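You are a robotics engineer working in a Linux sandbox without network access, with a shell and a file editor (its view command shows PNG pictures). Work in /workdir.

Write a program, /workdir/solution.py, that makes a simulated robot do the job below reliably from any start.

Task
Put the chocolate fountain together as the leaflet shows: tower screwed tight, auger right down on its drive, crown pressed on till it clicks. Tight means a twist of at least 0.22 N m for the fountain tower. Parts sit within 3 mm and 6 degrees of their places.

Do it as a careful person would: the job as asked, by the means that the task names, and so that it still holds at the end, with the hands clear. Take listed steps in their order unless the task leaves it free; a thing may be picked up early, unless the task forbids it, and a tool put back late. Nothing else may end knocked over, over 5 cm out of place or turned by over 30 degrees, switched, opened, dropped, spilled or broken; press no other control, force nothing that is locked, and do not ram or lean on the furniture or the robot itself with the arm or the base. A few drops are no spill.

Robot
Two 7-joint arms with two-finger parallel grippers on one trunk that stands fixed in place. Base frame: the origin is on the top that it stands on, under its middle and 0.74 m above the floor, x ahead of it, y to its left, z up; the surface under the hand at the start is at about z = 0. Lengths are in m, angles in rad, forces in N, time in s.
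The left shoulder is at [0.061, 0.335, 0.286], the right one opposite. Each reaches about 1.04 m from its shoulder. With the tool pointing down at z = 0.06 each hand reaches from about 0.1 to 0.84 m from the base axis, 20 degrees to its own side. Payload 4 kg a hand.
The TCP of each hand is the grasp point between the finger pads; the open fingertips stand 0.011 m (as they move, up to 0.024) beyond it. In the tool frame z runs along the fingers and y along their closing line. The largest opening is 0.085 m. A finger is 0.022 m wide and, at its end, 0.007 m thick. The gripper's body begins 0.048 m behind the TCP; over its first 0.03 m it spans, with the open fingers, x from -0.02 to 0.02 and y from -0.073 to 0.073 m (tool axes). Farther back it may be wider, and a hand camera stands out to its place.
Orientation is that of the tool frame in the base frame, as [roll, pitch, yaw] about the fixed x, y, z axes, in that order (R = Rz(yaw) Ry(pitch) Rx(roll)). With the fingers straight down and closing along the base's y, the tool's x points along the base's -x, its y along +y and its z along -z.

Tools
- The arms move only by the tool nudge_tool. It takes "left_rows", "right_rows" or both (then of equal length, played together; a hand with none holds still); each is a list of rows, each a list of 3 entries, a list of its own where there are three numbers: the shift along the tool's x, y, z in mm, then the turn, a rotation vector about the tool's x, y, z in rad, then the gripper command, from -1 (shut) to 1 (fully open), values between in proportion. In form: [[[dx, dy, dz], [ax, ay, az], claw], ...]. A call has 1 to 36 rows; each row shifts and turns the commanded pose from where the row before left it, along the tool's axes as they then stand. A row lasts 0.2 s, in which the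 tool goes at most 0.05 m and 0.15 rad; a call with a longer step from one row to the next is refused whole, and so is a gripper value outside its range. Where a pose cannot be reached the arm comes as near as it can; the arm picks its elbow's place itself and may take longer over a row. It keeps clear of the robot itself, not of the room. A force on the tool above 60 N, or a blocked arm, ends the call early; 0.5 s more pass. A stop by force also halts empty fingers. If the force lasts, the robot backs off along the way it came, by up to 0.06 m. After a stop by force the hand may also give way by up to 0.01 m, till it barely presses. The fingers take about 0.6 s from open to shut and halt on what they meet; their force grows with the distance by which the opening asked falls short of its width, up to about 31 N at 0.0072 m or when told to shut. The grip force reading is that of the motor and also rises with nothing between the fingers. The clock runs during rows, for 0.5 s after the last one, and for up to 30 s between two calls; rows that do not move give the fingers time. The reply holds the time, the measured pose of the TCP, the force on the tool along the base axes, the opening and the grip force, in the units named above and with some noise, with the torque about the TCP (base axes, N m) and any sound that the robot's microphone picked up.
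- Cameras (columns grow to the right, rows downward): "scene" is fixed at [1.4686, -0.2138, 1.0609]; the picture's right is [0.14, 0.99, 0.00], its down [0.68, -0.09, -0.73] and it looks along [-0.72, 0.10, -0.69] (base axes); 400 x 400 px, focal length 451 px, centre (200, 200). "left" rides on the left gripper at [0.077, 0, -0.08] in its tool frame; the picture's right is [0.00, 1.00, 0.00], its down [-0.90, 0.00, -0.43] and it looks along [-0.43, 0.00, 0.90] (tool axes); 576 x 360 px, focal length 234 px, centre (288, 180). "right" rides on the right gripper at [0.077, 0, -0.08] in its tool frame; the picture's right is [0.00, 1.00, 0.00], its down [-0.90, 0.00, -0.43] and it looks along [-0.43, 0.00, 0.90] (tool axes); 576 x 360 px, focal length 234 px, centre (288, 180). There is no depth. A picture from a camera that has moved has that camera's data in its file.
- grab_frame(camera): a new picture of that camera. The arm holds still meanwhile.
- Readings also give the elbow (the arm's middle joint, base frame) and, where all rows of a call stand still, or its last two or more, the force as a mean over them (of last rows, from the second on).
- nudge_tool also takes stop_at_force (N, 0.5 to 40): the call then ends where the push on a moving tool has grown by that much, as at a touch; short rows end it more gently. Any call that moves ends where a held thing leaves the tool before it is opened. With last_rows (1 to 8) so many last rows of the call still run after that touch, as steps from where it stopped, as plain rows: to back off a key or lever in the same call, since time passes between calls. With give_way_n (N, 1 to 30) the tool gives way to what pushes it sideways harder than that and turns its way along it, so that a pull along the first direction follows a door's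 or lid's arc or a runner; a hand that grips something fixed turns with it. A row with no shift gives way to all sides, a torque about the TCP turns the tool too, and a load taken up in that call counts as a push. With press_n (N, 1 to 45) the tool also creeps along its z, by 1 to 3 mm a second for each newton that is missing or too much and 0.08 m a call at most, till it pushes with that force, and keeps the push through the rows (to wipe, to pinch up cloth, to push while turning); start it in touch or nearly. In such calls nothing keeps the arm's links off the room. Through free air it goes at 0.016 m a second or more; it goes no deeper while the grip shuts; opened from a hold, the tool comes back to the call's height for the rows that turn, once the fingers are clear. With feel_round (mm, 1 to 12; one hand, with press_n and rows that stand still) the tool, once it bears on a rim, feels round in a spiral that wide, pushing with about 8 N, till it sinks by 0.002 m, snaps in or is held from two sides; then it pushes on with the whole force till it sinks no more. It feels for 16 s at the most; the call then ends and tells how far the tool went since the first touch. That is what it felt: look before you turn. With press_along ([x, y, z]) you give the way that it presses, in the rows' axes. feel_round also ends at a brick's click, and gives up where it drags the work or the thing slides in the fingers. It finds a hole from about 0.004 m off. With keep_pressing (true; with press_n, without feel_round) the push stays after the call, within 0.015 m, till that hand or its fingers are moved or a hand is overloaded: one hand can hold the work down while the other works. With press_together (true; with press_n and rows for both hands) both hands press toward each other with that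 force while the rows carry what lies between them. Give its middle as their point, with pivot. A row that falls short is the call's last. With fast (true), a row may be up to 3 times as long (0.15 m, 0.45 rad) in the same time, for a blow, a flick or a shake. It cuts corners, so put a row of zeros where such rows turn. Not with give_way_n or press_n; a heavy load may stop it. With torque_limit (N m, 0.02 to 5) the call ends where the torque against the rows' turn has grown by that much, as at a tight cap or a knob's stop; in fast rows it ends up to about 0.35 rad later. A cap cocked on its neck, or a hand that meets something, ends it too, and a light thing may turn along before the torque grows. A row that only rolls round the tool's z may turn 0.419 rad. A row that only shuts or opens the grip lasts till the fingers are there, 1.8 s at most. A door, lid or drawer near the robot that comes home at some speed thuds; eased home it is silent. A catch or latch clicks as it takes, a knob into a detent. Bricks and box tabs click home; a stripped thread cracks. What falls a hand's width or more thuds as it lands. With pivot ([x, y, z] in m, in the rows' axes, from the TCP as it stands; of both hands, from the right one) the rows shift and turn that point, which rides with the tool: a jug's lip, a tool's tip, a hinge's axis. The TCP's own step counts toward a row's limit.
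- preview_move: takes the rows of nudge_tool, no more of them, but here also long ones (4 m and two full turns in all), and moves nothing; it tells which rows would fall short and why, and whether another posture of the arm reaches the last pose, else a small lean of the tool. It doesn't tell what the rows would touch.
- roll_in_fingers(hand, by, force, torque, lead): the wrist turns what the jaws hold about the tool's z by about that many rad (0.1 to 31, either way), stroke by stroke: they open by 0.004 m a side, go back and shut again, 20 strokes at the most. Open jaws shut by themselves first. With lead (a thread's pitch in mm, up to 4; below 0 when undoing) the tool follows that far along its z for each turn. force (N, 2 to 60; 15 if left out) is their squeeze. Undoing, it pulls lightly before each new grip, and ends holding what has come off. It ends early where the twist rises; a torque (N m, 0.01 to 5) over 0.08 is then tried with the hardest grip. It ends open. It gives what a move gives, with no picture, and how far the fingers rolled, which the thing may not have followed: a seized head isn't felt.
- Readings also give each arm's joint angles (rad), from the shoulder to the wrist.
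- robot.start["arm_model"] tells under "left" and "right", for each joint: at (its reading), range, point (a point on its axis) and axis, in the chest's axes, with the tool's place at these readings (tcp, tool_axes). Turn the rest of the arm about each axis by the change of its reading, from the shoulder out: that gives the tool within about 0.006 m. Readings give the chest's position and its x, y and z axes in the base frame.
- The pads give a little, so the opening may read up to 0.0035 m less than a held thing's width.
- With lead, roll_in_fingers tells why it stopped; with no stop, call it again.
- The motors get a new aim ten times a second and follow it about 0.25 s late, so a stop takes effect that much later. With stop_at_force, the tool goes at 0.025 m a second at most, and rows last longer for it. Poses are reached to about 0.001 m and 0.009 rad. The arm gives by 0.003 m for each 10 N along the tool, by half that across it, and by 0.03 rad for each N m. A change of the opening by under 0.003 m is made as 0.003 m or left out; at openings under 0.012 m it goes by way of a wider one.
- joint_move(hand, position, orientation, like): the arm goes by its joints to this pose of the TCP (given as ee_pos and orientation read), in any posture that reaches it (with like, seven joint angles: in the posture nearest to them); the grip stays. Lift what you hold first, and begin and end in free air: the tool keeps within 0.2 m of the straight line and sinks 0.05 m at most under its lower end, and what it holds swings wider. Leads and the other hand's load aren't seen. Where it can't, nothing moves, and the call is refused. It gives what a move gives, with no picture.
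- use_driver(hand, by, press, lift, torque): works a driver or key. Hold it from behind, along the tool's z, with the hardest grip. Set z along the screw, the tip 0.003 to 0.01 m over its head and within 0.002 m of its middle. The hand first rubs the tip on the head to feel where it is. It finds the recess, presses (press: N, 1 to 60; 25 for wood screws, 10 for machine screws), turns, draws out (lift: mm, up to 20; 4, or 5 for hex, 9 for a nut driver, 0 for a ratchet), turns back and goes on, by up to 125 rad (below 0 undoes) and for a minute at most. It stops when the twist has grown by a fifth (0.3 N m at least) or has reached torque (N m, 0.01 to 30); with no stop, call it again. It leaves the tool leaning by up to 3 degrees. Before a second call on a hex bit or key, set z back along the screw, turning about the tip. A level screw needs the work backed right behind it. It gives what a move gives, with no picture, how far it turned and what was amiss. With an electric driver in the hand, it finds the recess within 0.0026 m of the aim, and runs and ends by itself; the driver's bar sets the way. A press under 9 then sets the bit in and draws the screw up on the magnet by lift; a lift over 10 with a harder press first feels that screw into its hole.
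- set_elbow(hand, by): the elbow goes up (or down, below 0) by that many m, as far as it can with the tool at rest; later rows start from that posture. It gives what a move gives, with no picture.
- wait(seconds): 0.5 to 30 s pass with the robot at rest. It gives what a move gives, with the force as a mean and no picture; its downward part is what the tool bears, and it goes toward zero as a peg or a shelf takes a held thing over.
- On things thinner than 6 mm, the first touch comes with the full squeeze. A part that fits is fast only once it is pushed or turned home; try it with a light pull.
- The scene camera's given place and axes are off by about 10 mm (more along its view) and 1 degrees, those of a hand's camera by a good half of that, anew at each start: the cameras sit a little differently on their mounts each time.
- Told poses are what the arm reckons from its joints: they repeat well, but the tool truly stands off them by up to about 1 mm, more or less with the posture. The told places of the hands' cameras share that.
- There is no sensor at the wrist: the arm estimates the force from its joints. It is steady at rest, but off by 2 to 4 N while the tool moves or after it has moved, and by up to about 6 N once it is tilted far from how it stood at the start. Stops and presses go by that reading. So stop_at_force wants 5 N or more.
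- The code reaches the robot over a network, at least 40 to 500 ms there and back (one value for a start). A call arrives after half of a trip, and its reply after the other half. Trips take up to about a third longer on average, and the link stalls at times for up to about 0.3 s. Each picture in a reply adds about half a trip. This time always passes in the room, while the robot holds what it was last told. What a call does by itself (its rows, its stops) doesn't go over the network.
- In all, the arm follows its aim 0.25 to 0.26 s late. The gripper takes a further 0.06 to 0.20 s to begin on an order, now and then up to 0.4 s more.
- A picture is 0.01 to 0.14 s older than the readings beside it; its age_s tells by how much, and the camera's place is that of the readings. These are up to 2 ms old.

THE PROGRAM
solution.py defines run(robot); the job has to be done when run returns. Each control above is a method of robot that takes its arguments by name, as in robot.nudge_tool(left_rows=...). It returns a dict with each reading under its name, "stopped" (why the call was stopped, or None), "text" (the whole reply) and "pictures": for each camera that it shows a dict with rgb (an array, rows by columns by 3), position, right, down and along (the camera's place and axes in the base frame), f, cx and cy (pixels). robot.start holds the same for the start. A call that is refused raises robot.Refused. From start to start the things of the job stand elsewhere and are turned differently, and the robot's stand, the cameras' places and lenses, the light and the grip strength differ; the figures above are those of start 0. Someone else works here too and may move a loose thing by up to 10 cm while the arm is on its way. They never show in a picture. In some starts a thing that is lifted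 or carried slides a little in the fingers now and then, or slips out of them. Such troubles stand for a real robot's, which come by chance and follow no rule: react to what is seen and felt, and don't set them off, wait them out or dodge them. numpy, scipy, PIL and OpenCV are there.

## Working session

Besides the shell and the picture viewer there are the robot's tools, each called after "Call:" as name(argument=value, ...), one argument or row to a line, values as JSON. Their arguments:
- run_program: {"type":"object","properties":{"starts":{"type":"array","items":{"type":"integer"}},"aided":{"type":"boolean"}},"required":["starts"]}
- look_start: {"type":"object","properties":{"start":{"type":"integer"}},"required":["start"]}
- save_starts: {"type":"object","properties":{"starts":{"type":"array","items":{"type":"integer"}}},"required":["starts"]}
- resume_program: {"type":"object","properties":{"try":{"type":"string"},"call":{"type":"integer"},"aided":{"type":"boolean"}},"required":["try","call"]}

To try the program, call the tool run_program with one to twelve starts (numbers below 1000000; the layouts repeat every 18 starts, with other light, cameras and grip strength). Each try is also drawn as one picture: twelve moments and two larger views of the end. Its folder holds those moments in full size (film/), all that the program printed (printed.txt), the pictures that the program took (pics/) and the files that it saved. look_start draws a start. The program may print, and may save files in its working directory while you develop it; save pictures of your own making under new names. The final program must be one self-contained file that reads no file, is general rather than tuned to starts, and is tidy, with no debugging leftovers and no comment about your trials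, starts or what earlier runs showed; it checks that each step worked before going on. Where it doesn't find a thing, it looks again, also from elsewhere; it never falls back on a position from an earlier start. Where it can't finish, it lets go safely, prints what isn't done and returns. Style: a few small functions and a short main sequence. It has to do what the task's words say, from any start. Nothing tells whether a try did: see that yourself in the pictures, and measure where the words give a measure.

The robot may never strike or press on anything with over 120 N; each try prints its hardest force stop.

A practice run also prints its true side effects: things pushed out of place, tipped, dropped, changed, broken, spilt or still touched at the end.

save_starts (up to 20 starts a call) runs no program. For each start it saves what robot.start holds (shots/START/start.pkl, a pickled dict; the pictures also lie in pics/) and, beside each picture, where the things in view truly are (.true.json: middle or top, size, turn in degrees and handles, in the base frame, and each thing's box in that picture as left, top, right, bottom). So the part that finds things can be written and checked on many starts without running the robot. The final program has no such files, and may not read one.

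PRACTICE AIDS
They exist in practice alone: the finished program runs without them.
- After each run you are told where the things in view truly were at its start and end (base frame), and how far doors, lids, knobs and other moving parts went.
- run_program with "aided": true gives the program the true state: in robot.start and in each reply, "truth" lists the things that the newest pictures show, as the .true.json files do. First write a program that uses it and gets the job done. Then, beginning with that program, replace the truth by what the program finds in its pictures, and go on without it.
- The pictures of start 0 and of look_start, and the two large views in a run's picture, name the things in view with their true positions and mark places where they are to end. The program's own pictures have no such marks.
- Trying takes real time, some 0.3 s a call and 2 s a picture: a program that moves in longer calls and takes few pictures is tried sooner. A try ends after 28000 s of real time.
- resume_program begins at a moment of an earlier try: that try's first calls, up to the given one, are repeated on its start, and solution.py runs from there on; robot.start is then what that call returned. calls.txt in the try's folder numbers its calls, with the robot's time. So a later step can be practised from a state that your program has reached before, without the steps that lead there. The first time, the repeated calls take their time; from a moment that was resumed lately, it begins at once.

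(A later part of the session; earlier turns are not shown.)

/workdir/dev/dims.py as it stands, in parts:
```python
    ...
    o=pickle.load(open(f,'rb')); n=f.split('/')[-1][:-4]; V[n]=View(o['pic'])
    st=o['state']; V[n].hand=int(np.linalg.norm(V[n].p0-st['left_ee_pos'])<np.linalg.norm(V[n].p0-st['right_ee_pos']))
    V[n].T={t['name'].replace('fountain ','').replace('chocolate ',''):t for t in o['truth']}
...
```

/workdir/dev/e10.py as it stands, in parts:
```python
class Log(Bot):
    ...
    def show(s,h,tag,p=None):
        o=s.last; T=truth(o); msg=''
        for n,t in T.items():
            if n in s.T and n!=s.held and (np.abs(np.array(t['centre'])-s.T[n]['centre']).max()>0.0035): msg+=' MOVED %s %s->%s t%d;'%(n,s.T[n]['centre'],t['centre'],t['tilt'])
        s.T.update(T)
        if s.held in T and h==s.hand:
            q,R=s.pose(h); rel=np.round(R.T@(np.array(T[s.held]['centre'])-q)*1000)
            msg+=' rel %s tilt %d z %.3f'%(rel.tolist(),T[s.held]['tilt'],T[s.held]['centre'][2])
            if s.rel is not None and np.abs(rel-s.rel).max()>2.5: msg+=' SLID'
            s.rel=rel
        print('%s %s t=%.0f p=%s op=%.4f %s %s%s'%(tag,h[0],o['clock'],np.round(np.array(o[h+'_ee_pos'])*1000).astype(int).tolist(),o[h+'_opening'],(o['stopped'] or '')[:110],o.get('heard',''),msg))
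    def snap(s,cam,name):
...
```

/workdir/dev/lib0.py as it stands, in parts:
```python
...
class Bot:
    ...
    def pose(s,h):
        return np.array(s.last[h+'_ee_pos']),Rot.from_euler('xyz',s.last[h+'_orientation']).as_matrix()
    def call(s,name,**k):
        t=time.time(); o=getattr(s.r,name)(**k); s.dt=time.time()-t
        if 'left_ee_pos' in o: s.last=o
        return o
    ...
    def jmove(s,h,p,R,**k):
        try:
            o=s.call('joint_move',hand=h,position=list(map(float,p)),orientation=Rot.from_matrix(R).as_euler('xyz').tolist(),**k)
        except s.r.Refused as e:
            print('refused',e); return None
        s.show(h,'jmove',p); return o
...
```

View /workdir/v/m.png

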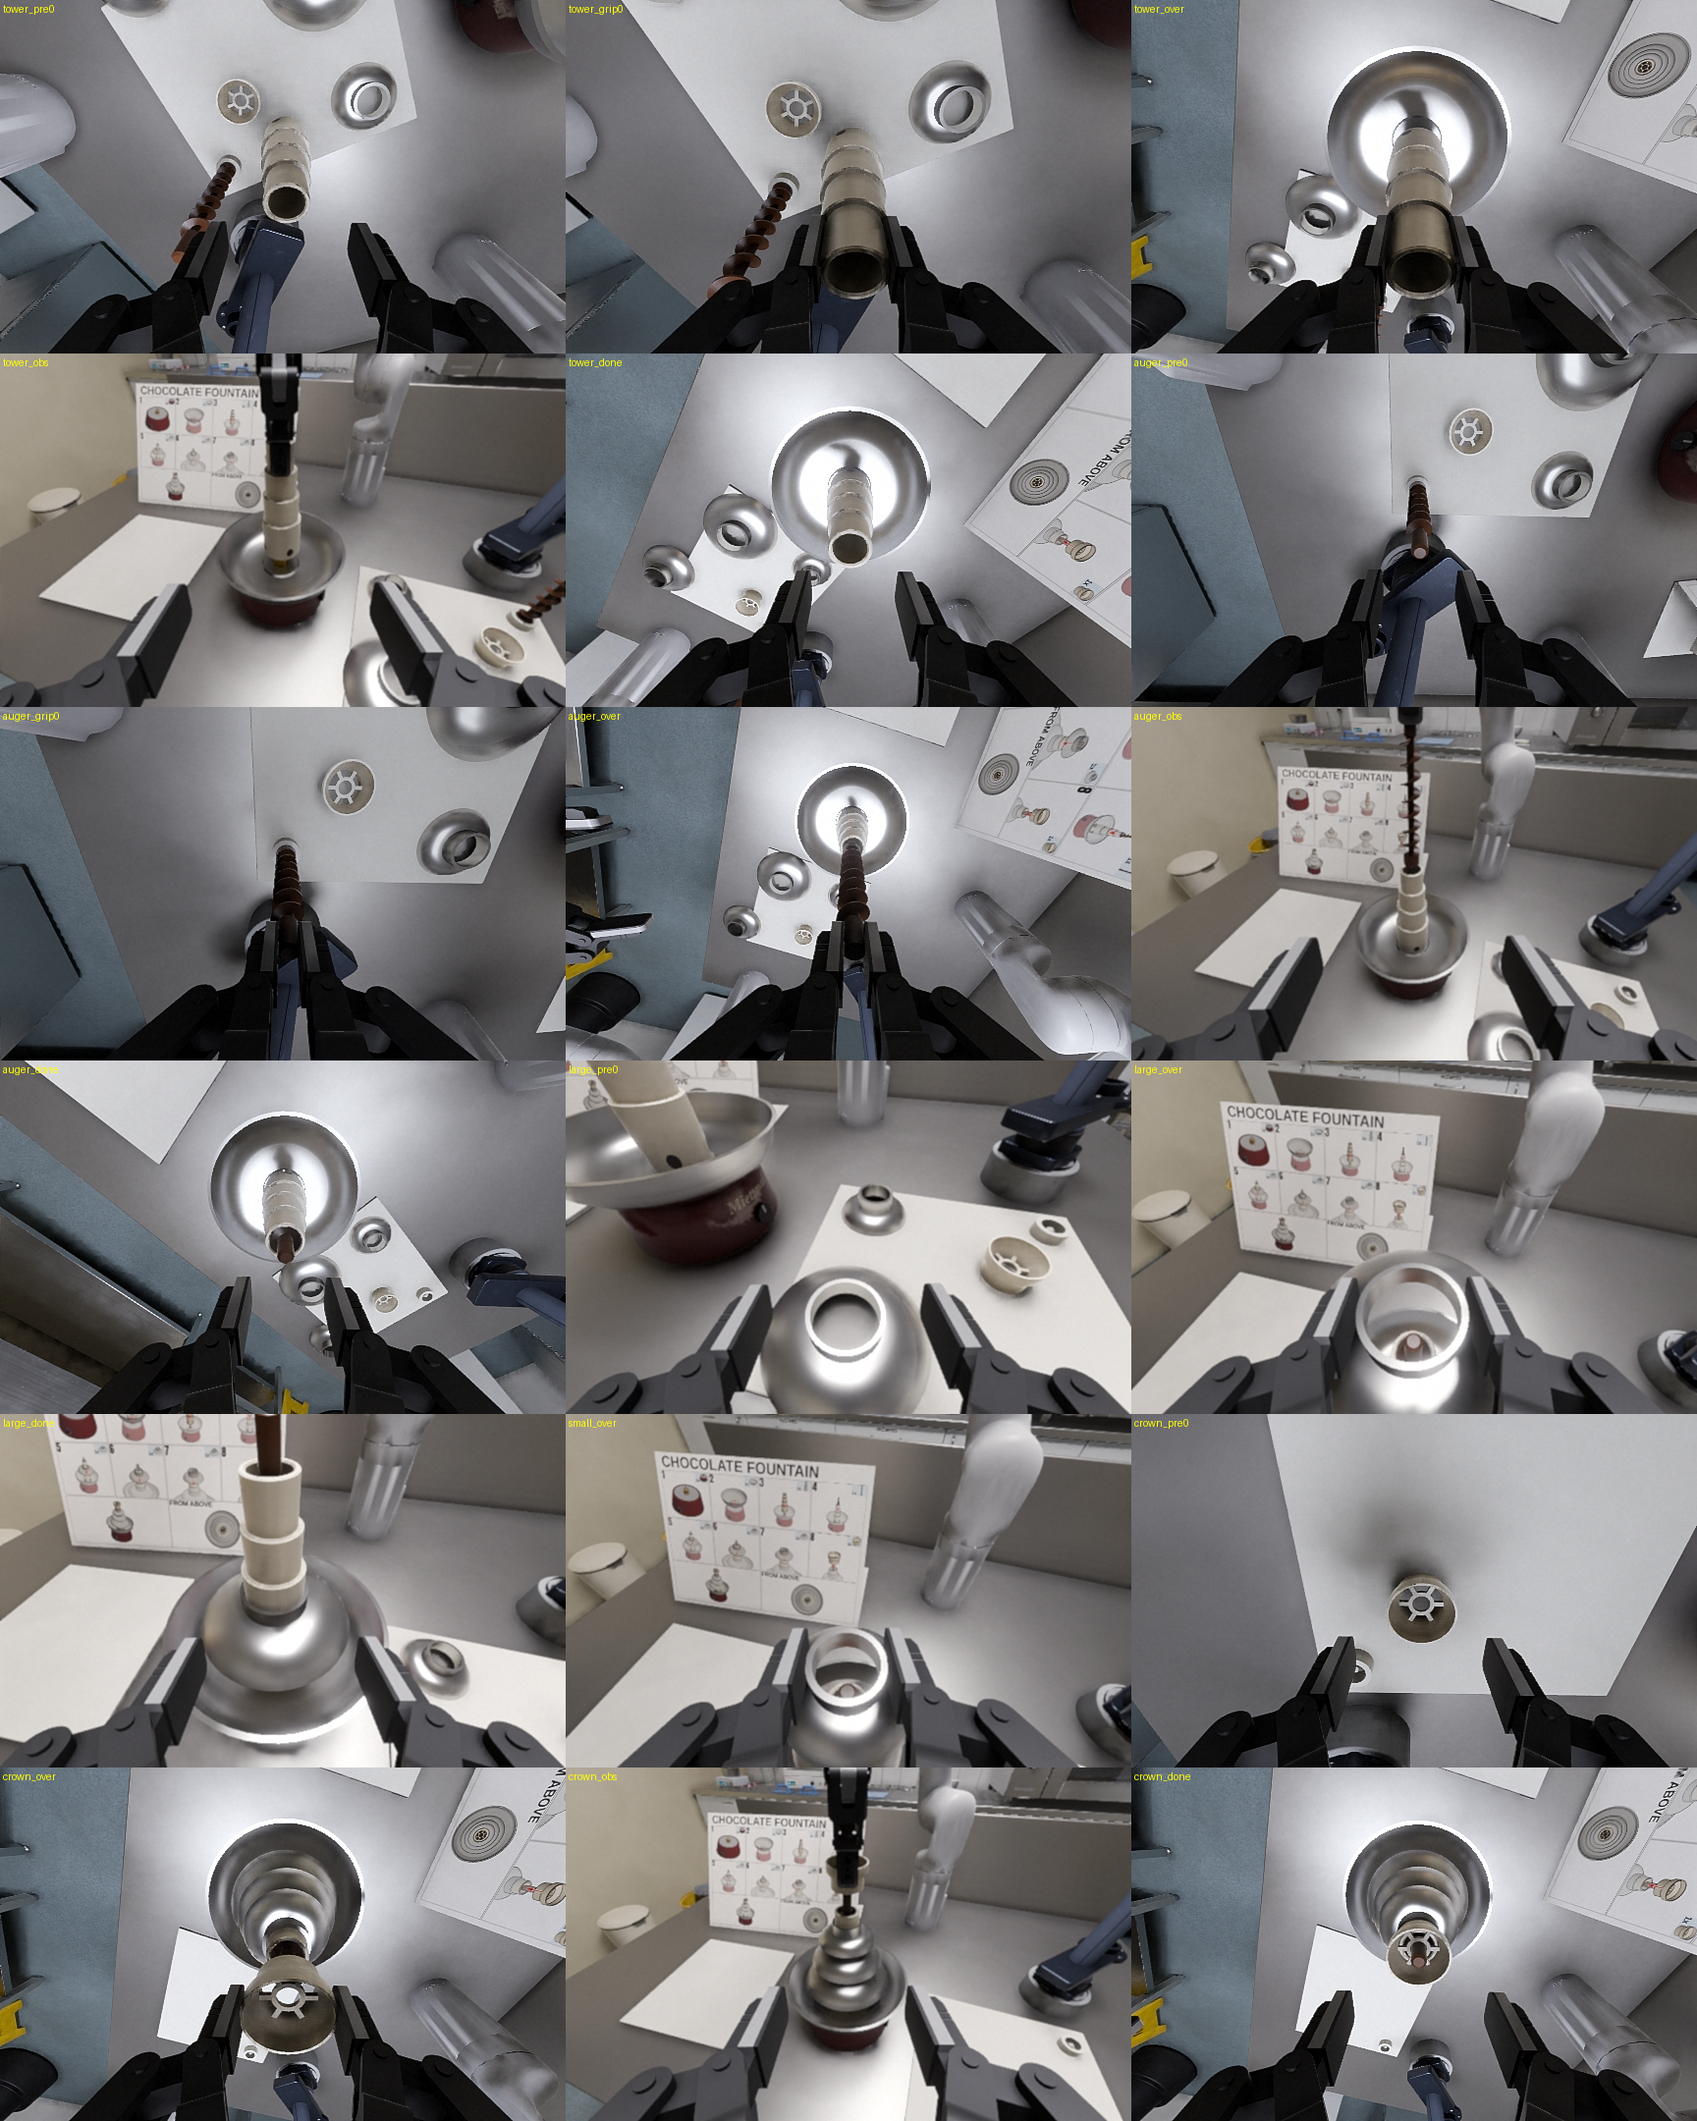

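```bash
cd /workdir; cat dev/crop.py; R=runs/011_start0; S=runs/011_start2; python dev/crop.py v/m.png 3 560 $R/auger_obs.png:288:110:100 $S/auger_over.png:288:190:70 $R/auger_pre0.png:288:170:70 $S/tower_grip0.png:190:240:75 $S/large_pre0.png:460:200:60 $S/crown_over.png:288:240:70
```

```text
import sys
from PIL import Image, ImageDraw
# out cols size  file:x:y:half ...
out=sys.argv[1]; cols=int(sys.argv[2]); S=int(sys.argv[3]); specs=sys.argv[4:]
W=Image.new('RGB',(S*cols,S*((len(specs)+cols-1)//cols)))
for k,s in enumerate(specs):
    f,x,y,h=s.split(':'); x,y,h=int(x),int(y),int(h)
    im=Image.open(f).convert('RGB').crop((x-h,y-h,x+h,y+h)).resize((S,S),Image.BICUBIC)
    ImageDraw.Draw(im).text((3,3),s.split('/')[-1],fill=(255,255,0))
    W.paste(im,((k%cols)*S,(k//cols)*S))
W.save(out)
```

View /workdir/v/m.png

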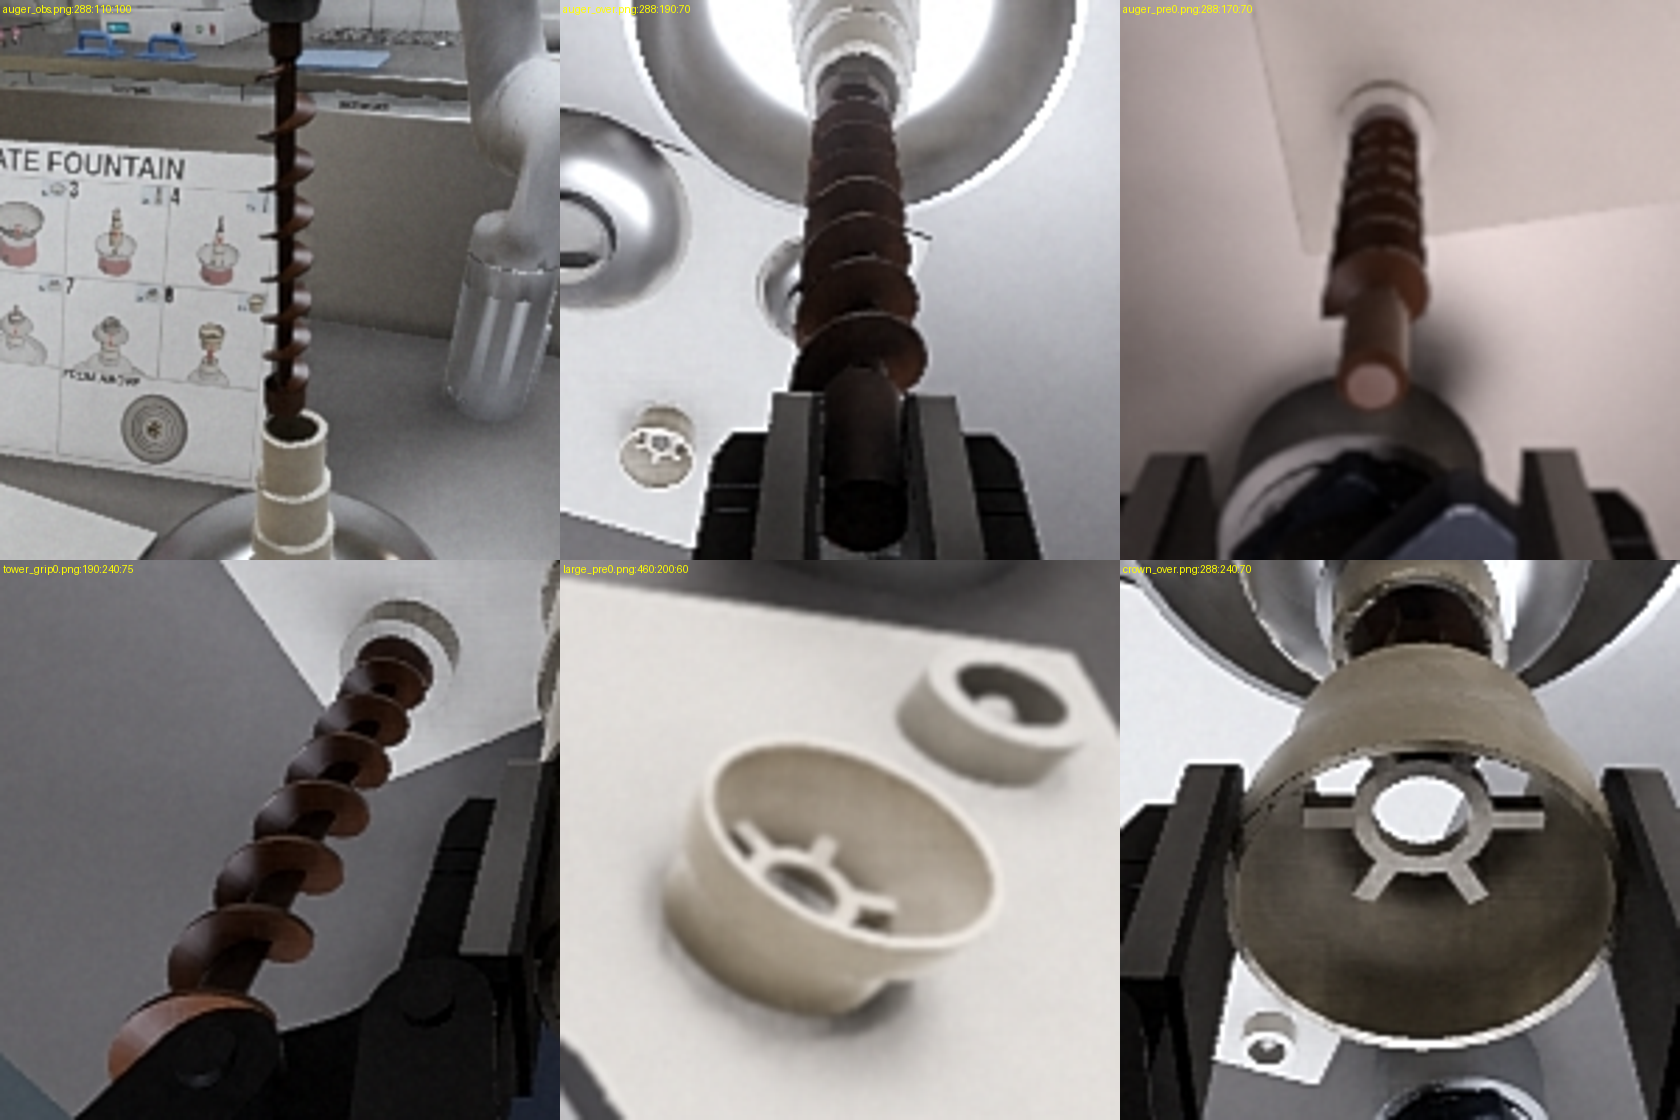

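```bash
mkdir -p /workdir/src; cd /workdir; cat > src/a_vision.py <<'EOF'
"""Puts the chocolate fountain together, guided by the two hand cameras and by touch."""
import cv2
import numpy as np
from scipy.spatial.transform import Rotation

UP = np.array([0.0, 0.0, 1.0])
DIRECTIONS = 12


# ---------------------------------------------------------------- poses (4 x 4 matrices)

def unit(v):
    return v / (np.linalg.norm(v, axis=-1, keepdims=True) + 1e-12)


def frame(place=(0, 0, 0), turn=(0, 0, 0)):
    pose = np.eye(4)
    pose[:3, :3] = Rotation.from_rotvec(turn).as_matrix()
    pose[:3, 3] = place
    return pose


def inverse(pose):
    return np.linalg.inv(pose)


def placed(pose, points):
    return points @ pose[:3, :3].T + pose[:3, 3]


def shifted(pose, by):
    return frame(by) @ pose


def turn_of(pose):
    return Rotation.from_matrix(pose[:3, :3]).as_rotvec()


def tilt_of(pose):
    return np.degrees(np.arccos(np.clip(pose[2, 2], -1, 1)))


def distance(a, b):
    return np.linalg.norm(a[:3, 3] - b[:3, 3])


def spokes(angles):
    return np.stack([np.cos(angles), np.sin(angles), 0 * angles], axis=-1)


def grid(*axes):
    return np.stack(np.meshgrid(*axes), axis=-1).reshape(-1, len(axes))


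# ---------------------------------------------------------------- shapes

class Shape:
    """A turned part: closed (radius, height) outlines in mm, and perhaps a helix (radius, from, to, pitch)."""

    def __init__(self, *outlines, helix=None):
        self.loops = [np.array(outline, float) for outline in outlines]
        self.helix = helix
        self.corners = np.vstack(self.loops) / 1000
        self.sides = np.vstack([np.roll(loop, -1, 0) - loop for loop in self.loops]) / 1000
        self.sides_before = np.vstack([loop - np.roll(loop, 1, 0) for loop in self.loops]) / 1000
        self.radius, self.height = self.corners.max(0)
        if helix:
            self.radius = helix[0] / 1000
        self.spacing = np.sqrt(self.radius * (self.radius + self.height)) / 22

    def rings(self, eye):
        """Points and tangents of the circles that are creases or contours."""
        counts = np.ceil(2 * np.pi * self.corners[:, 0] / self.spacing).astype(int)
        k = np.repeat(np.arange(len(counts)), counts)
        out = spokes(np.concatenate([np.linspace(0, 2 * np.pi, n, endpoint=False) for n in counts]))
        points = out * self.corners[k, :1] + UP * self.corners[k, 1:]
        sight = np.c_[-(eye - points)[:, 2], ((eye - points) * out).sum(1)]
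        before, after = unit(self.sides_before[k]), unit(self.sides[k])
        keep = ((before * after).sum(1) < 0.7) | ((before * sight).sum(1) * (after * sight).sum(1) < 0)
        return points[keep], np.cross(UP, out)[keep]

    def flanks(self, eye):
        """Points and tangents of the straight contours of the cones and cylinders."""
        counts = np.round(np.abs(self.sides[:, 1]) / self.spacing).astype(int)
        k = np.tile(np.repeat(np.arange(len(counts)), counts), 2)
        share = np.tile(np.concatenate([(np.arange(n) + 0.5) / max(n, 1) for n in counts]), 2)
        (r, z), (dr, dz) = (self.corners[k] + share[:, None] * self.sides[k]).T, unit(self.sides[k]).T
        cosine = (r - dr / dz * (z - eye[2])) / (np.hypot(eye[0], eye[1]) + 1e-9)
        side = np.repeat([1, -1], len(k) // 2)
        out = spokes(np.arctan2(eye[1], eye[0]) + side * np.arccos(np.clip(cosine, -1, 1)))
        keep = (np.abs(cosine) < 1) & (r > 0)
        return (out * r[:, None] + UP * z[:, None])[keep], (out * dr[:, None] + UP * dz[:, None])[keep]

    def flights(self, eye):
        """Points and tangents of the half of the helix that faces the eye."""
        radius, low, high, pitch = np.array(self.helix) / 1000
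        z = np.arange(low, high, abs(pitch) / 24)
        out = spokes(2 * np.pi * z / pitch)
        keep = out[:, :2] @ unit(eye[:2]) > -0.3
        tangents = unit(np.cross(UP, out) * 2 * np.pi * radius + UP * pitch)
        return (out * radius + UP * z[:, None])[keep], tangents[keep]

    def hides(self, points, eye):
        """Whether the line of sight to each point passes through one of the part's faces."""
        ray = unit(eye - points)
        start = points + 0.0015 * ray
        flat = np.abs(self.sides[:, 1]) < 1e-6
        rise = np.where(flat, 1e-5, self.sides[:, 1])
        r0 = self.corners[:, 0] + self.sides[:, 0] / rise * (start[:, 2:] - self.corners[:, 1])
        r1 = self.sides[:, 0] / rise * ray[:, 2:]
        a = (ray[:, :2] ** 2).sum(1)[:, None] - r1 ** 2 + 1e-12
        b = (start[:, :2] * ray[:, :2]).sum(1)[:, None] - r0 * r1
        c = (start[:, :2] ** 2).sum(1)[:, None] - r0 ** 2
        half = np.sqrt(np.maximum(b * b - a * c, 0)) / np.abs(a)
        far = -b / a + np.array([half, -half])
        share = (start[:, 2:] + far * ray[:, 2:] - self.corners[:, 1]) / rise
        return ((half > np.where(flat, 0, 0.001)) & (far > 0) & (share > 0) & (share < 1)).any(axis=(0, 2))

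    def edges(self, eye):
        """The edges that an eye sees, all in the part's own frame."""
        found = [self.rings(eye), self.flanks(eye)]
        if self.helix:
            _, low, high, _ = np.array(self.helix) / 1000
            found = [(p[keep], t[keep]) for p, t in found for keep in [(p[:, 2] < low) | (p[:, 2] > high)]]
            found.append(self.flights(eye))
        points, tangents = (np.vstack(rows) for rows in zip(*found))
        seen = ~self.hides(points, eye)
        return points[seen], tangents[seen]


# ---------------------------------------------------------------- pictures

def edge_points(rgb):
    """For each pixel: whether an edge runs through it, where exactly, and the angle of its normal."""
    lab = cv2.GaussianBlur(cv2.cvtColor(rgb.astype(np.float32) / 255, cv2.COLOR_RGB2Lab), (0, 0), 0.7)
    gx, gy = cv2.Scharr(lab, -1, 1, 0, scale=1 / 32), cv2.Scharr(lab, -1, 0, 1, scale=1 / 32)
    xx, yy, xy = (gx * gx).sum(2), (gy * gy).sum(2), (gx * gy).sum(2)
    angle = np.arctan2(cv2.GaussianBlur(2 * xy, (0, 0), 1), cv2.GaussianBlur(xx - yy, (0, 0), 1)) / 2
    slope = np.sqrt((xx + yy + np.hypot(xx - yy, 2 * xy)) / 2)
    pixels = np.dstack(np.meshgrid(np.arange(rgb.shape[1]), np.arange(rgb.shape[0]))).astype(np.float32)
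    normal = np.dstack([np.cos(angle), np.sin(angle)])
    ahead, behind = (cv2.remap(slope, pixels + way * normal, None, cv2.INTER_CUBIC) for way in (1, -1))
    bend = 2 * slope - ahead - behind
    grain = np.percentile(slope, 30)
    crest = (slope >= ahead) & (slope > behind) & (slope > 0.4 + 1.6 * grain) & (bend > 0.15 * slope)
    _, chain, sizes, _ = cv2.connectedComponentsWithStats(crest.astype(np.uint8))
    exact = pixels + normal * ((ahead - behind) / (2 * np.maximum(bend, 1e-6)))[..., None]
    return crest & (sizes[chain, cv2.CC_STAT_AREA] >= 6), exact, angle
EOF
cat > dev/t1.py <<'EOF'
import sys,pickle; sys.path.insert(0,'src')
from a_vision import *
from PIL import Image
ims=[]
for f in sys.argv[1:]:
    p=pickle.load(open(f,'rb'))['pic']; m,e,a=edge_points(p['rgb']); im=p['rgb'].copy()//2+40; im[m]=(0,255,0); ims.append(im)
Image.fromarray(np.vstack([np.hstack(ims[i:i+3]) for i in range(0,len(ims),3)])).save('v/m.png')
EOF
python dev/t1.py runs/011_start{0,1,2,5,7,10}/calr3.pkl runs/011_start{0,1,2}/basin_up.pkl runs/011_start{0,2,7}/large_over.pkl
```

```text
(no output)
```

View /workdir/v/m.png

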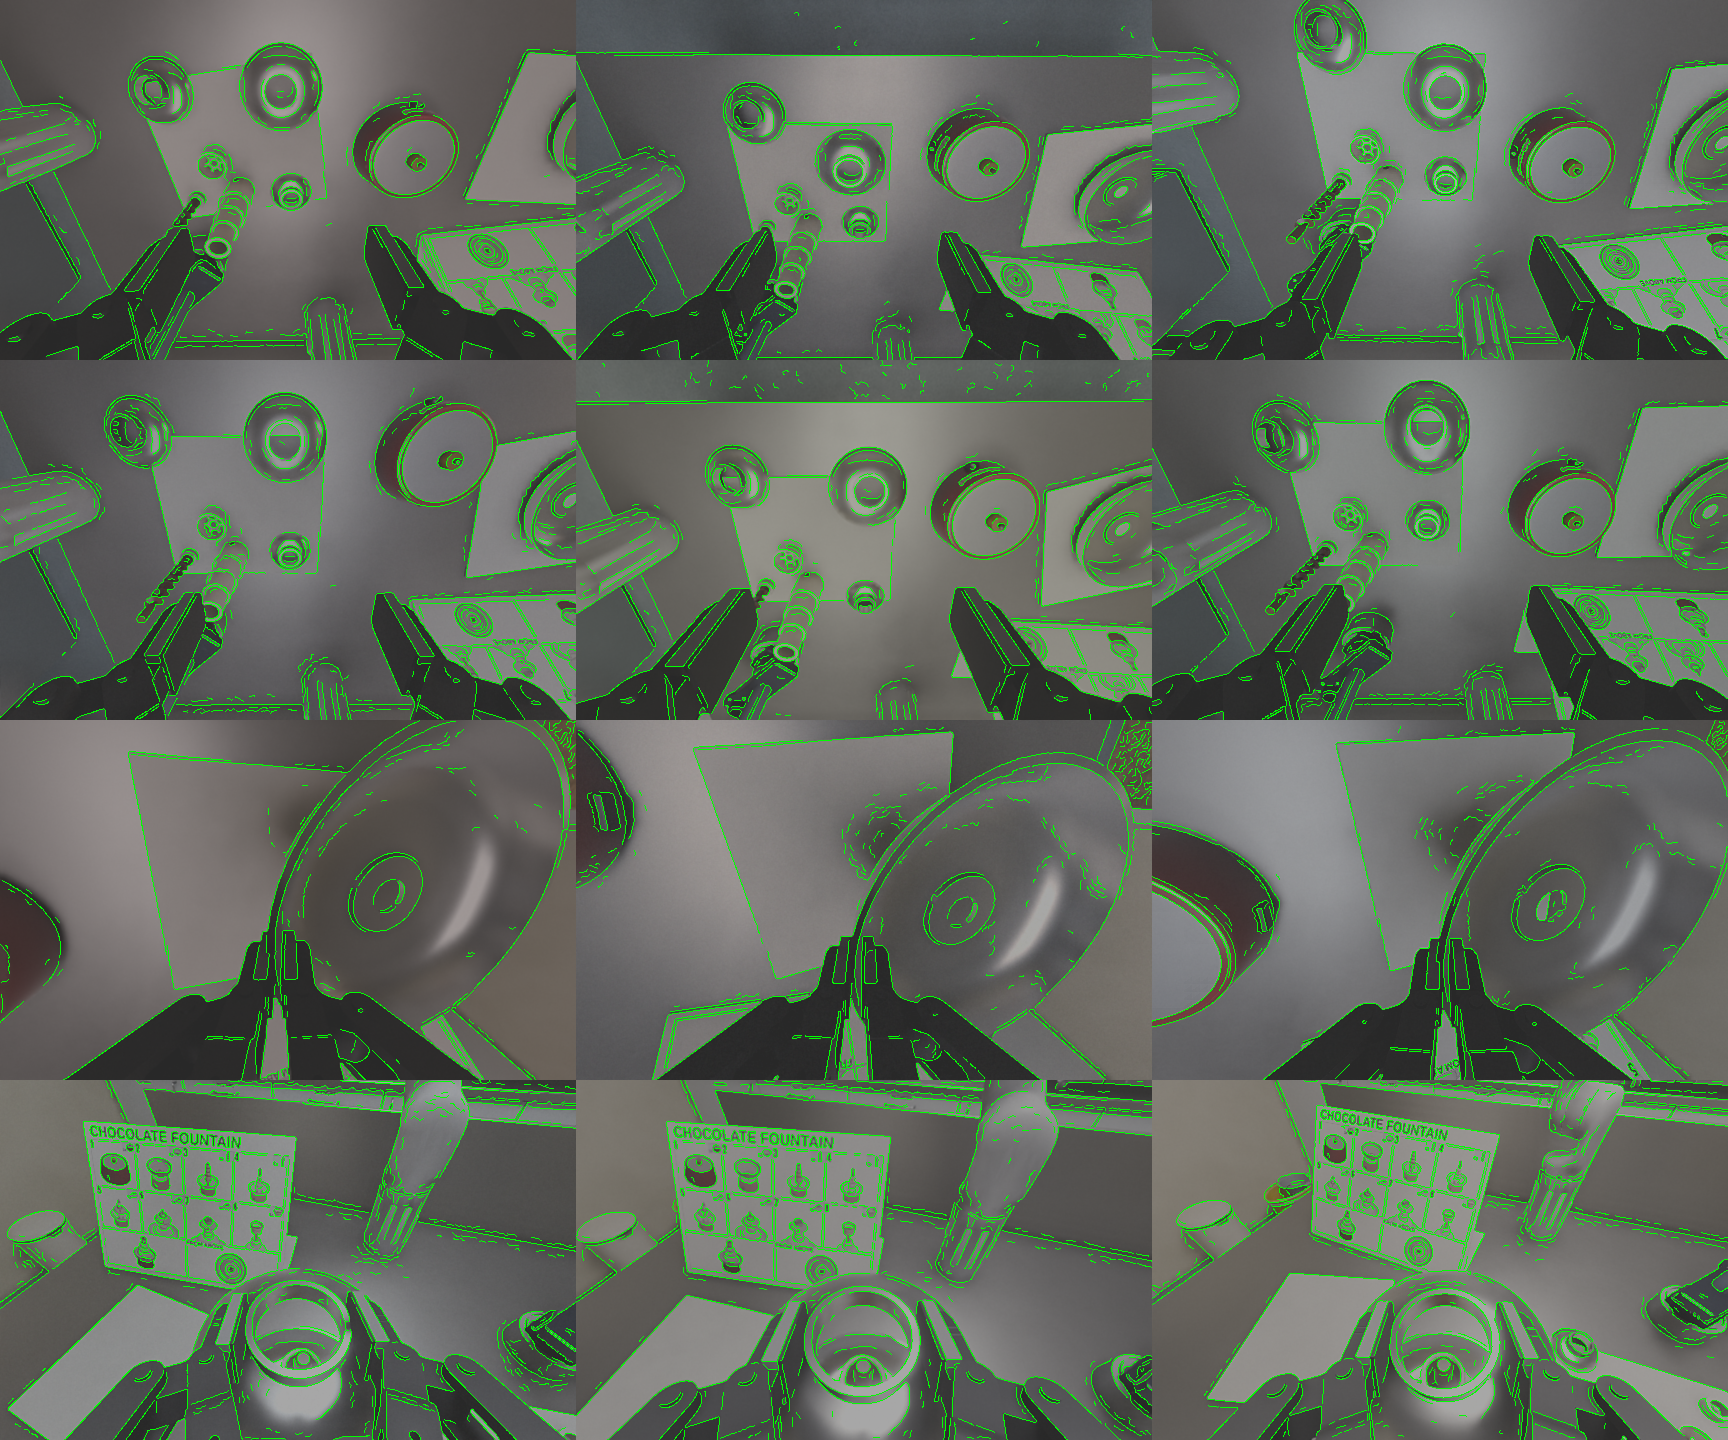

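```bash
cd /workdir; cat >> src/a_vision.py <<'EOF'


def fingertip(opening):
    """How far the fingertips stand beyond the TCP."""
    return np.sqrt(0.0571 ** 2 - (opening / 2 - 0.0047) ** 2) - 0.032


def finger_hulls(opening):
    """Corners of the fingers and of their links, in the tool frame."""
    tip, gap = fingertip(opening), opening / 2 + 0.0005
    pad = np.vstack([grid([-0.012, 0.012], [gap, gap + 0.014], [tip + 0.001]),
                     grid([-0.014, 0.014], [gap, gap + 0.02], [tip - 0.04])])
    link = np.vstack([grid([-0.019, 0.019], [gap + 0.003, gap + 0.033], [tip - 0.037]),
                      grid([-0.021, 0.021], [0.008, 0.073], [-0.075])])
    return [corners * [1, side, 1] for corners in (pad, link) for side in (1, -1)]


class View:
    """A picture of a hand camera, with its edges sorted by direction."""

    def __init__(self, picture, hand):
        self.hand, self.tool = hand, hand.pose
        self.told = frame(picture["position"])
        axes = np.column_stack([picture["right"], picture["down"], picture["along"]])
        self.told[:3, :3] = Rotation.from_matrix(axes).as_matrix()
        self.focal, self.centre = picture["f"], np.array([picture["cx"], picture["cy"]]) - 0.5
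        crest, exact, angle = edge_points(picture["rgb"])
        self.free = np.pad(np.ones(np.array(crest.shape) - 6, np.uint8), 3)
        for corners in finger_hulls(hand.opening):
            self.blank(placed(self.tool, corners))
        crest[0, 0], angle[0, 0] = True, np.nan
        self.points, self.nearest, self.answer = exact[crest], [], []
        for k in range(DIRECTIONS):
            chosen = crest & ~(np.cos(2 * angle - 2 * np.pi * k / DIRECTIONS) < 0.76)
            gap, label = cv2.distanceTransformWithLabels(1 - chosen.astype(np.uint8), cv2.DIST_L2, 5,
                                                         labelType=cv2.DIST_LABEL_PIXEL)
            self.nearest.append(np.flatnonzero(chosen[crest]).astype(np.int32)[label - 1])
            near = np.exp(-gap ** 2 / 5)
            self.answer.append((near - cv2.blur(near, (17, 17))).astype(np.float16))
        self.nearest, self.answer = np.array(self.nearest), np.array(self.answer)

    @property
    def camera(self):
        return self.told @ self.hand.mount

    def project(self, points):
        return points[..., :2] / np.maximum(points[..., 2:], 0.01) * self.focal + self.centre

    def blank(self, corners):
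        """Leaves out the part of the picture that these corners span."""
        pixels = self.project(placed(inverse(self.camera), corners))
        cv2.fillConvexPoly(self.free, cv2.convexHull(pixels.round().astype(np.int32)), 0)

    def cells(self, pixels):
        """Row and column of each place in the picture, and whether the view is free there."""
        column, row = (np.clip(pixels[..., i].round(), 0, self.free.shape[1 - i] - 1).astype(int) for i in (0, 1))
        return row, column, self.free[row, column] > 0

    def outline(self, shape, seen):
        """Edge points of a shape whose pose in the camera is `seen`, with their normals and direction classes."""
        points, tangents = shape.edges(inverse(seen)[:3, 3])
        along = unit(self.project(placed(seen, points + 1e-4 * tangents)) - self.project(placed(seen, points)))
        normals = along[:, ::-1] * [1, -1]
        classes = np.round(np.arctan2(normals[:, 1], normals[:, 0]) / np.pi * DIRECTIONS).astype(int) % DIRECTIONS
        return points, normals, classes

    def match(self, shape, seen):
        """Each edge point with its normal, the nearest edge in the picture, the gap to it, and whether in view."""
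        points, normals, classes = self.outline(shape, seen)
        pixels = self.project(placed(seen, points))
        row, column, free = self.cells(pixels)
        found = self.points[self.nearest[classes, row, column]]
        across = ((pixels - found) * normals).sum(1)
        gap = np.sqrt(np.maximum(((pixels - found) ** 2).sum(1) - 0.8, across ** 2))
        return points, normals, found, np.where(free, gap, 99), free

    def support(self, shape, pose):
        """The share of the shape's edges that the picture bears out; a shape mostly out of view gets little."""
        *_, gap, free = self.match(shape, inverse(self.camera) @ pose)
        return np.exp(-gap ** 2 / 1.3).sum() / max(free.sum(), 0.6 * len(free), 1)

    def sweep(self, shape, pose, shifts):
        """A rough support for the shape at each of these shifts from a pose."""
        back = inverse(self.camera)
        points, _, classes = self.outline(shape, back @ pose)
        every = slice(None, None, 1 + len(points) // 160)
        pixels = self.project(placed(back @ pose, points[every]) + (shifts @ back[:3, :3].T)[:, None])
        row, column, free = self.cells(pixels)
        total = (self.answer[classes[every], row, column] * free).sum(1, dtype=np.float32)
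        return total / np.maximum(free.sum(1), 0.6 * free.shape[1] + 1)


# ---------------------------------------------------------------- fitting shapes to pictures

def fit(scene, spread, blurs=(2.5, 2, 1.5, 1.2, 1, 0.8, 0.7, 0.7)):
    """The unknowns x, each expected within its spread, for which the shapes of scene(x) lie on the pictures' edges.

    scene(x) lists (view, shape, pose of the shape in that view's camera).
    """
    x, steps = np.zeros(len(spread)), np.diag(spread) * 0.001
    for blur in blurs:
        nearby = [scene(x + step) for step in steps]
        matrix, pull = np.eye(len(x)), -x / spread
        for k, (view, shape, seen) in enumerate(scene(x)):
            points, normals, found, gap, _ = view.match(shape, seen)
            errors = np.array([((view.project(placed(pose, points)) - found) * normals).sum(1)
                               for pose in [seen] + [other[k][2] for other in nearby]])
            slopes = (errors[1:] - errors[0]) / 0.001
            weighted = slopes / (1 + (gap / blur) ** 2 / 2) ** 3
            matrix, pull = matrix + weighted @ slopes.T, pull - weighted @ errors[0]
        x = x + np.linalg.solve(matrix, pull) * spread
    return x
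EOF
cat > dev/data.py <<'EOF'
import sys,pickle,glob; sys.path.insert(0,'src')
import numpy as np, cv2
from scipy.spatial.transform import Rotation
class H:
    def __init__(s): s.mount=np.eye(4)
def short(n): return n.replace('fountain ','').replace('chocolate ','')
def load(f,hands,V):
    o=pickle.load(open(f,'rb')); st=o['state']; p=np.array(o['pic']['position'])
    h='left' if np.linalg.norm(p-st['left_ee_pos'])<np.linalg.norm(p-st['right_ee_pos']) else 'right'
    hd=hands[h]; T=np.eye(4); T[:3,:3]=Rotation.from_euler('xyz',st[h+'_orientation']).as_matrix(); T[:3,3]=st[h+'_ee_pos']; hd.pose=T; hd.opening=st[h+'_opening']
    v=V(o['pic'],hd); v.rgb=o['pic']['rgb']; v.side=h; v.name=f.split('/')[-1][:-4]; v.T={short(t['name']):t for t in (o['truth'] or [])}; v.opening=hd.opening
    return v
def overlay(v,items,sc=2):
    im=v.rgb.copy(); im[v.free==0]=im[v.free==0]*0.7+np.array([0,0,60]); im=cv2.resize(im,None,fx=sc,fy=sc,interpolation=cv2.INTER_CUBIC)
    for shape,pose in items:
        seen=np.linalg.inv(v.camera)@pose
        P,n,f,gap,free=v.match(shape,seen)
        for u,g in zip(v.project(P@seen[:3,:3].T+seen[:3,3])[free],gap[free]):
            cv2.circle(im,tuple(np.round((u+.5)*sc-.5).astype(int)),1 if sc>2 else 0,(0,255,0) if g<1 else (255,0,255),-1)
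    return im
def save(ims,cols,f='v/m.png'):
    from PIL import Image
    h=max(i.shape[0] for i in ims); w=max(i.shape[1] for i in ims); W=np.zeros((h*((len(ims)+cols-1)//cols),w*cols,3),np.uint8)
    for k,i in enumerate(ims): W[k//cols*h:k//cols*h+i.shape[0],k%cols*w:k%cols*w+i.shape[1]]=i
    Image.fromarray(W).save(f)
def zoom(v,items,size=430,pad=1.15):
    shape,pose=items[0]; seen=np.linalg.inv(v.camera)@pose; P=v.outline(shape,seen)[0]; u=v.project(P@seen[:3,:3].T+seen[:3,3]); u=np.clip(u,0,[575,359])
    c=(u.max(0)+u.min(0))/2; h=max(12,(u.max(0)-u.min(0)).max()/2*pad); s=size/2/h
    M=np.array([[s,0,size/2-s*c[0]],[0,s,size/2-s*c[1]]]); im=v.rgb.copy(); im[v.free==0]=im[v.free==0]*0.7+np.array([0,0,60]); im=cv2.warpAffine(im,M,(size,size),flags=cv2.INTER_CUBIC)
    for shape,pose in items:
        seen=np.linalg.inv(v.camera)@pose; P,n,f,gap,free=v.match(shape,seen)
        for u,g in zip(v.project(P@seen[:3,:3].T+seen[:3,3])[free],gap[free]): cv2.circle(im,tuple(np.round(M@[*u,1]).astype(int)),1,(0,255,0) if g<1 else (255,0,255),-1)
    cv2.putText(im,v.name,(3,14),0,0.5,(255,255,0)); return im
EOF
cat > dev/t2.py <<'EOF'
import sys; sys.path.insert(0,'dev')
from data import *
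from a_vision import *
for s in (0,2):
  for n in ('calr3','tower_done','crown_done'):
    print(s,n,[(k,t['centre'],t['size'],t['tilt'],t['foot_top_z']) for k,t in load('runs/011_start%d/%s.pkl'%(s,n),{'left':H(),'right':H()},View).T.items() if 'board' not in k and 'leaf' not in k])
EOF
time python dev/t2.py
```

```text
0 calr3 [('base', [0.433, -0.094, 0.051], [0.15, 0.15, 0.101], 0, [0.0, 0.101]), ('basin', [0.697, -0.305, 0.029], [0.188, 0.183, 0.041], 0, [0.008, 0.049]), ('auger', [0.11, 0.093, 0.093], [0.021, 0.021, 0.17], 0, [0.008, 0.178]), ('large tier', [0.363, 0.113, 0.027], [0.13, 0.124, 0.037], 0, [0.008, 0.045]), ('medium tier', [0.23, 0.248, 0.024], [0.103, 0.098, 0.033], 8, [-0.001, 0.049]), ('small tier', [0.244, -0.025, 0.023], [0.079, 0.075, 0.029], 0, [0.008, 0.037]), ('tower', [0.181, 0.047, 0.088], [0.053, 0.053, 0.16], 0, [0.008, 0.168]), ('crown', [0.197, 0.115, 0.023], [0.049, 0.046, 0.03], 0, [0.008, 0.038])]
0 tower_done [('base', [0.429, -0.091, 0.051], [0.15, 0.15, 0.101], 0, [0.0, 0.101]), ('basin', [0.428, -0.091, 0.093], [0.188, 0.183, 0.041], 0, [0.072, 0.113]), ('auger', [0.11, 0.093, 0.093], [0.021, 0.021, 0.17], 0, [0.008, 0.178]), ('large tier', [0.363, 0.113, 0.027], [0.13, 0.124, 0.037], 0, [0.008, 0.045]), ('medium tier', [0.23, 0.248, 0.024], [0.103, 0.098, 0.033], 8, [-0.001, 0.049]), ('small tier', [0.244, -0.025, 0.023], [0.079, 0.075, 0.029], 0, [0.008, 0.037]), ('tower', [0.429, -0.091, 0.156], [0.053, 0.053, 0.16], 0, [0.076, 0.236]), ('crown', [0.197, 0.115, 0.023], [0.049, 0.046, 0.03], 0, [0.008, 0.038])]
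0 crown_done [('base', [0.429, -0.091, 0.051], [0.15, 0.15, 0.101], 0, [0.0, 0.101]), ('basin', [0.428, -0.091, 0.093], [0.188, 0.183, 0.041], 0, [0.072, 0.113]), ('auger', [0.429, -0.091, 0.175], [0.021, 0.021, 0.17], 0, [0.09, 0.26]), ('large tier', [0.43, -0.091, 0.131], [0.13, 0.124, 0.037], 0, [0.112, 0.149]), ('medium tier', [0.429, -0.091, 0.17], [0.103, 0.098, 0.033], 0, [0.153, 0.186]), ('small tier', [0.429, -0.091, 0.205], [0.079, 0.075, 0.029], 0, [0.19, 0.219]), ('tower', [0.429, -0.091, 0.156], [0.053, 0.053, 0.16], 0, [0.076, 0.236]), ('crown', [0.429, -0.091, 0.241], [0.049, 0.046, 0.03], 0, [0.226, 0.256])]
2 calr3 [('base', [0.389, -0.141, 0.051], [0.15, 0.15, 0.101], 0, [0.0, 0.101]), ('basin', [0.606, -0.329, 0.029], [0.188, 0.183, 0.041], 0, [0.008, 0.049]), ('auger', [0.081, 0.081, 0.093], [0.021, 0.021, 0.17], 0, [0.008, 0.178]), ('large tier', [0.325, 0.062, 0.027], [0.13, 0.124, 0.037], 0, [0.008, 0.045]), ('medium tier', [0.26, 0.232, 0.022], [0.103, 0.098, 0.033], 6, [-0.002, 0.046]), ('small tier', [0.223, -0.046, 0.023], [0.079, 0.075, 0.029], 0, [0.008, 0.037]), ('tower', [0.145, 0.025, 0.088], [0.053, 0.053, 0.16], 0, [0.008, 0.168]), ('crown', [0.17, 0.09, 0.023], [0.049, 0.046, 0.03], 0, [0.008, 0.038])]
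2 tower_done [('base', [0.389, -0.141, 0.051], [0.15, 0.15, 0.101], 0, [0.0, 0.101]), ('basin', [0.389, -0.141, 0.093], [0.188, 0.183, 0.041], 0, [0.072, 0.113]), ('auger', [0.081, 0.081, 0.093], [0.021, 0.021, 0.17], 0, [0.008, 0.178]), ('large tier', [0.325, 0.062, 0.027], [0.13, 0.124, 0.037], 0, [0.008, 0.045]), ('medium tier', [0.26, 0.232, 0.022], [0.103, 0.098, 0.033], 6, [-0.002, 0.046]), ('small tier', [0.223, -0.046, 0.023], [0.079, 0.075, 0.029], 0, [0.008, 0.037]), ('tower', [0.389, -0.141, 0.156], [0.053, 0.053, 0.16], 0, [0.076, 0.236]), ('crown', [0.17, 0.09, 0.023], [0.049, 0.046, 0.03], 0, [0.008, 0.038])]
2 crown_done [('base', [0.389, -0.141, 0.051], [0.15, 0.15, 0.101], 0, [0.0, 0.101]), ('basin', [0.388, -0.14, 0.093], [0.188, 0.183, 0.041], 0, [0.072, 0.113]), ('auger', [0.389, -0.141, 0.175], [0.021, 0.021, 0.17], 0, [0.09, 0.26]), ('large tier', [0.389, -0.14, 0.131], [0.13, 0.124, 0.037], 0, [0.112, 0.149]), ('medium tier', [0.389, -0.141, 0.17], [0.103, 0.098, 0.033], 0, [0.153, 0.186]), ('small tier', [0.389, -0.141, 0.205], [0.079, 0.075, 0.029], 0, [0.19, 0.219]), ('tower', [0.389, -0.141, 0.156], [0.053, 0.053, 0.16], 0, [0.076, 0.236]), ('crown', [0.389, -0.141, 0.241], [0.049, 0.046, 0.03], 0, [0.226, 0.256])]
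real	0m1.563s
user	0m1.612s
sys	0m0.134s
```

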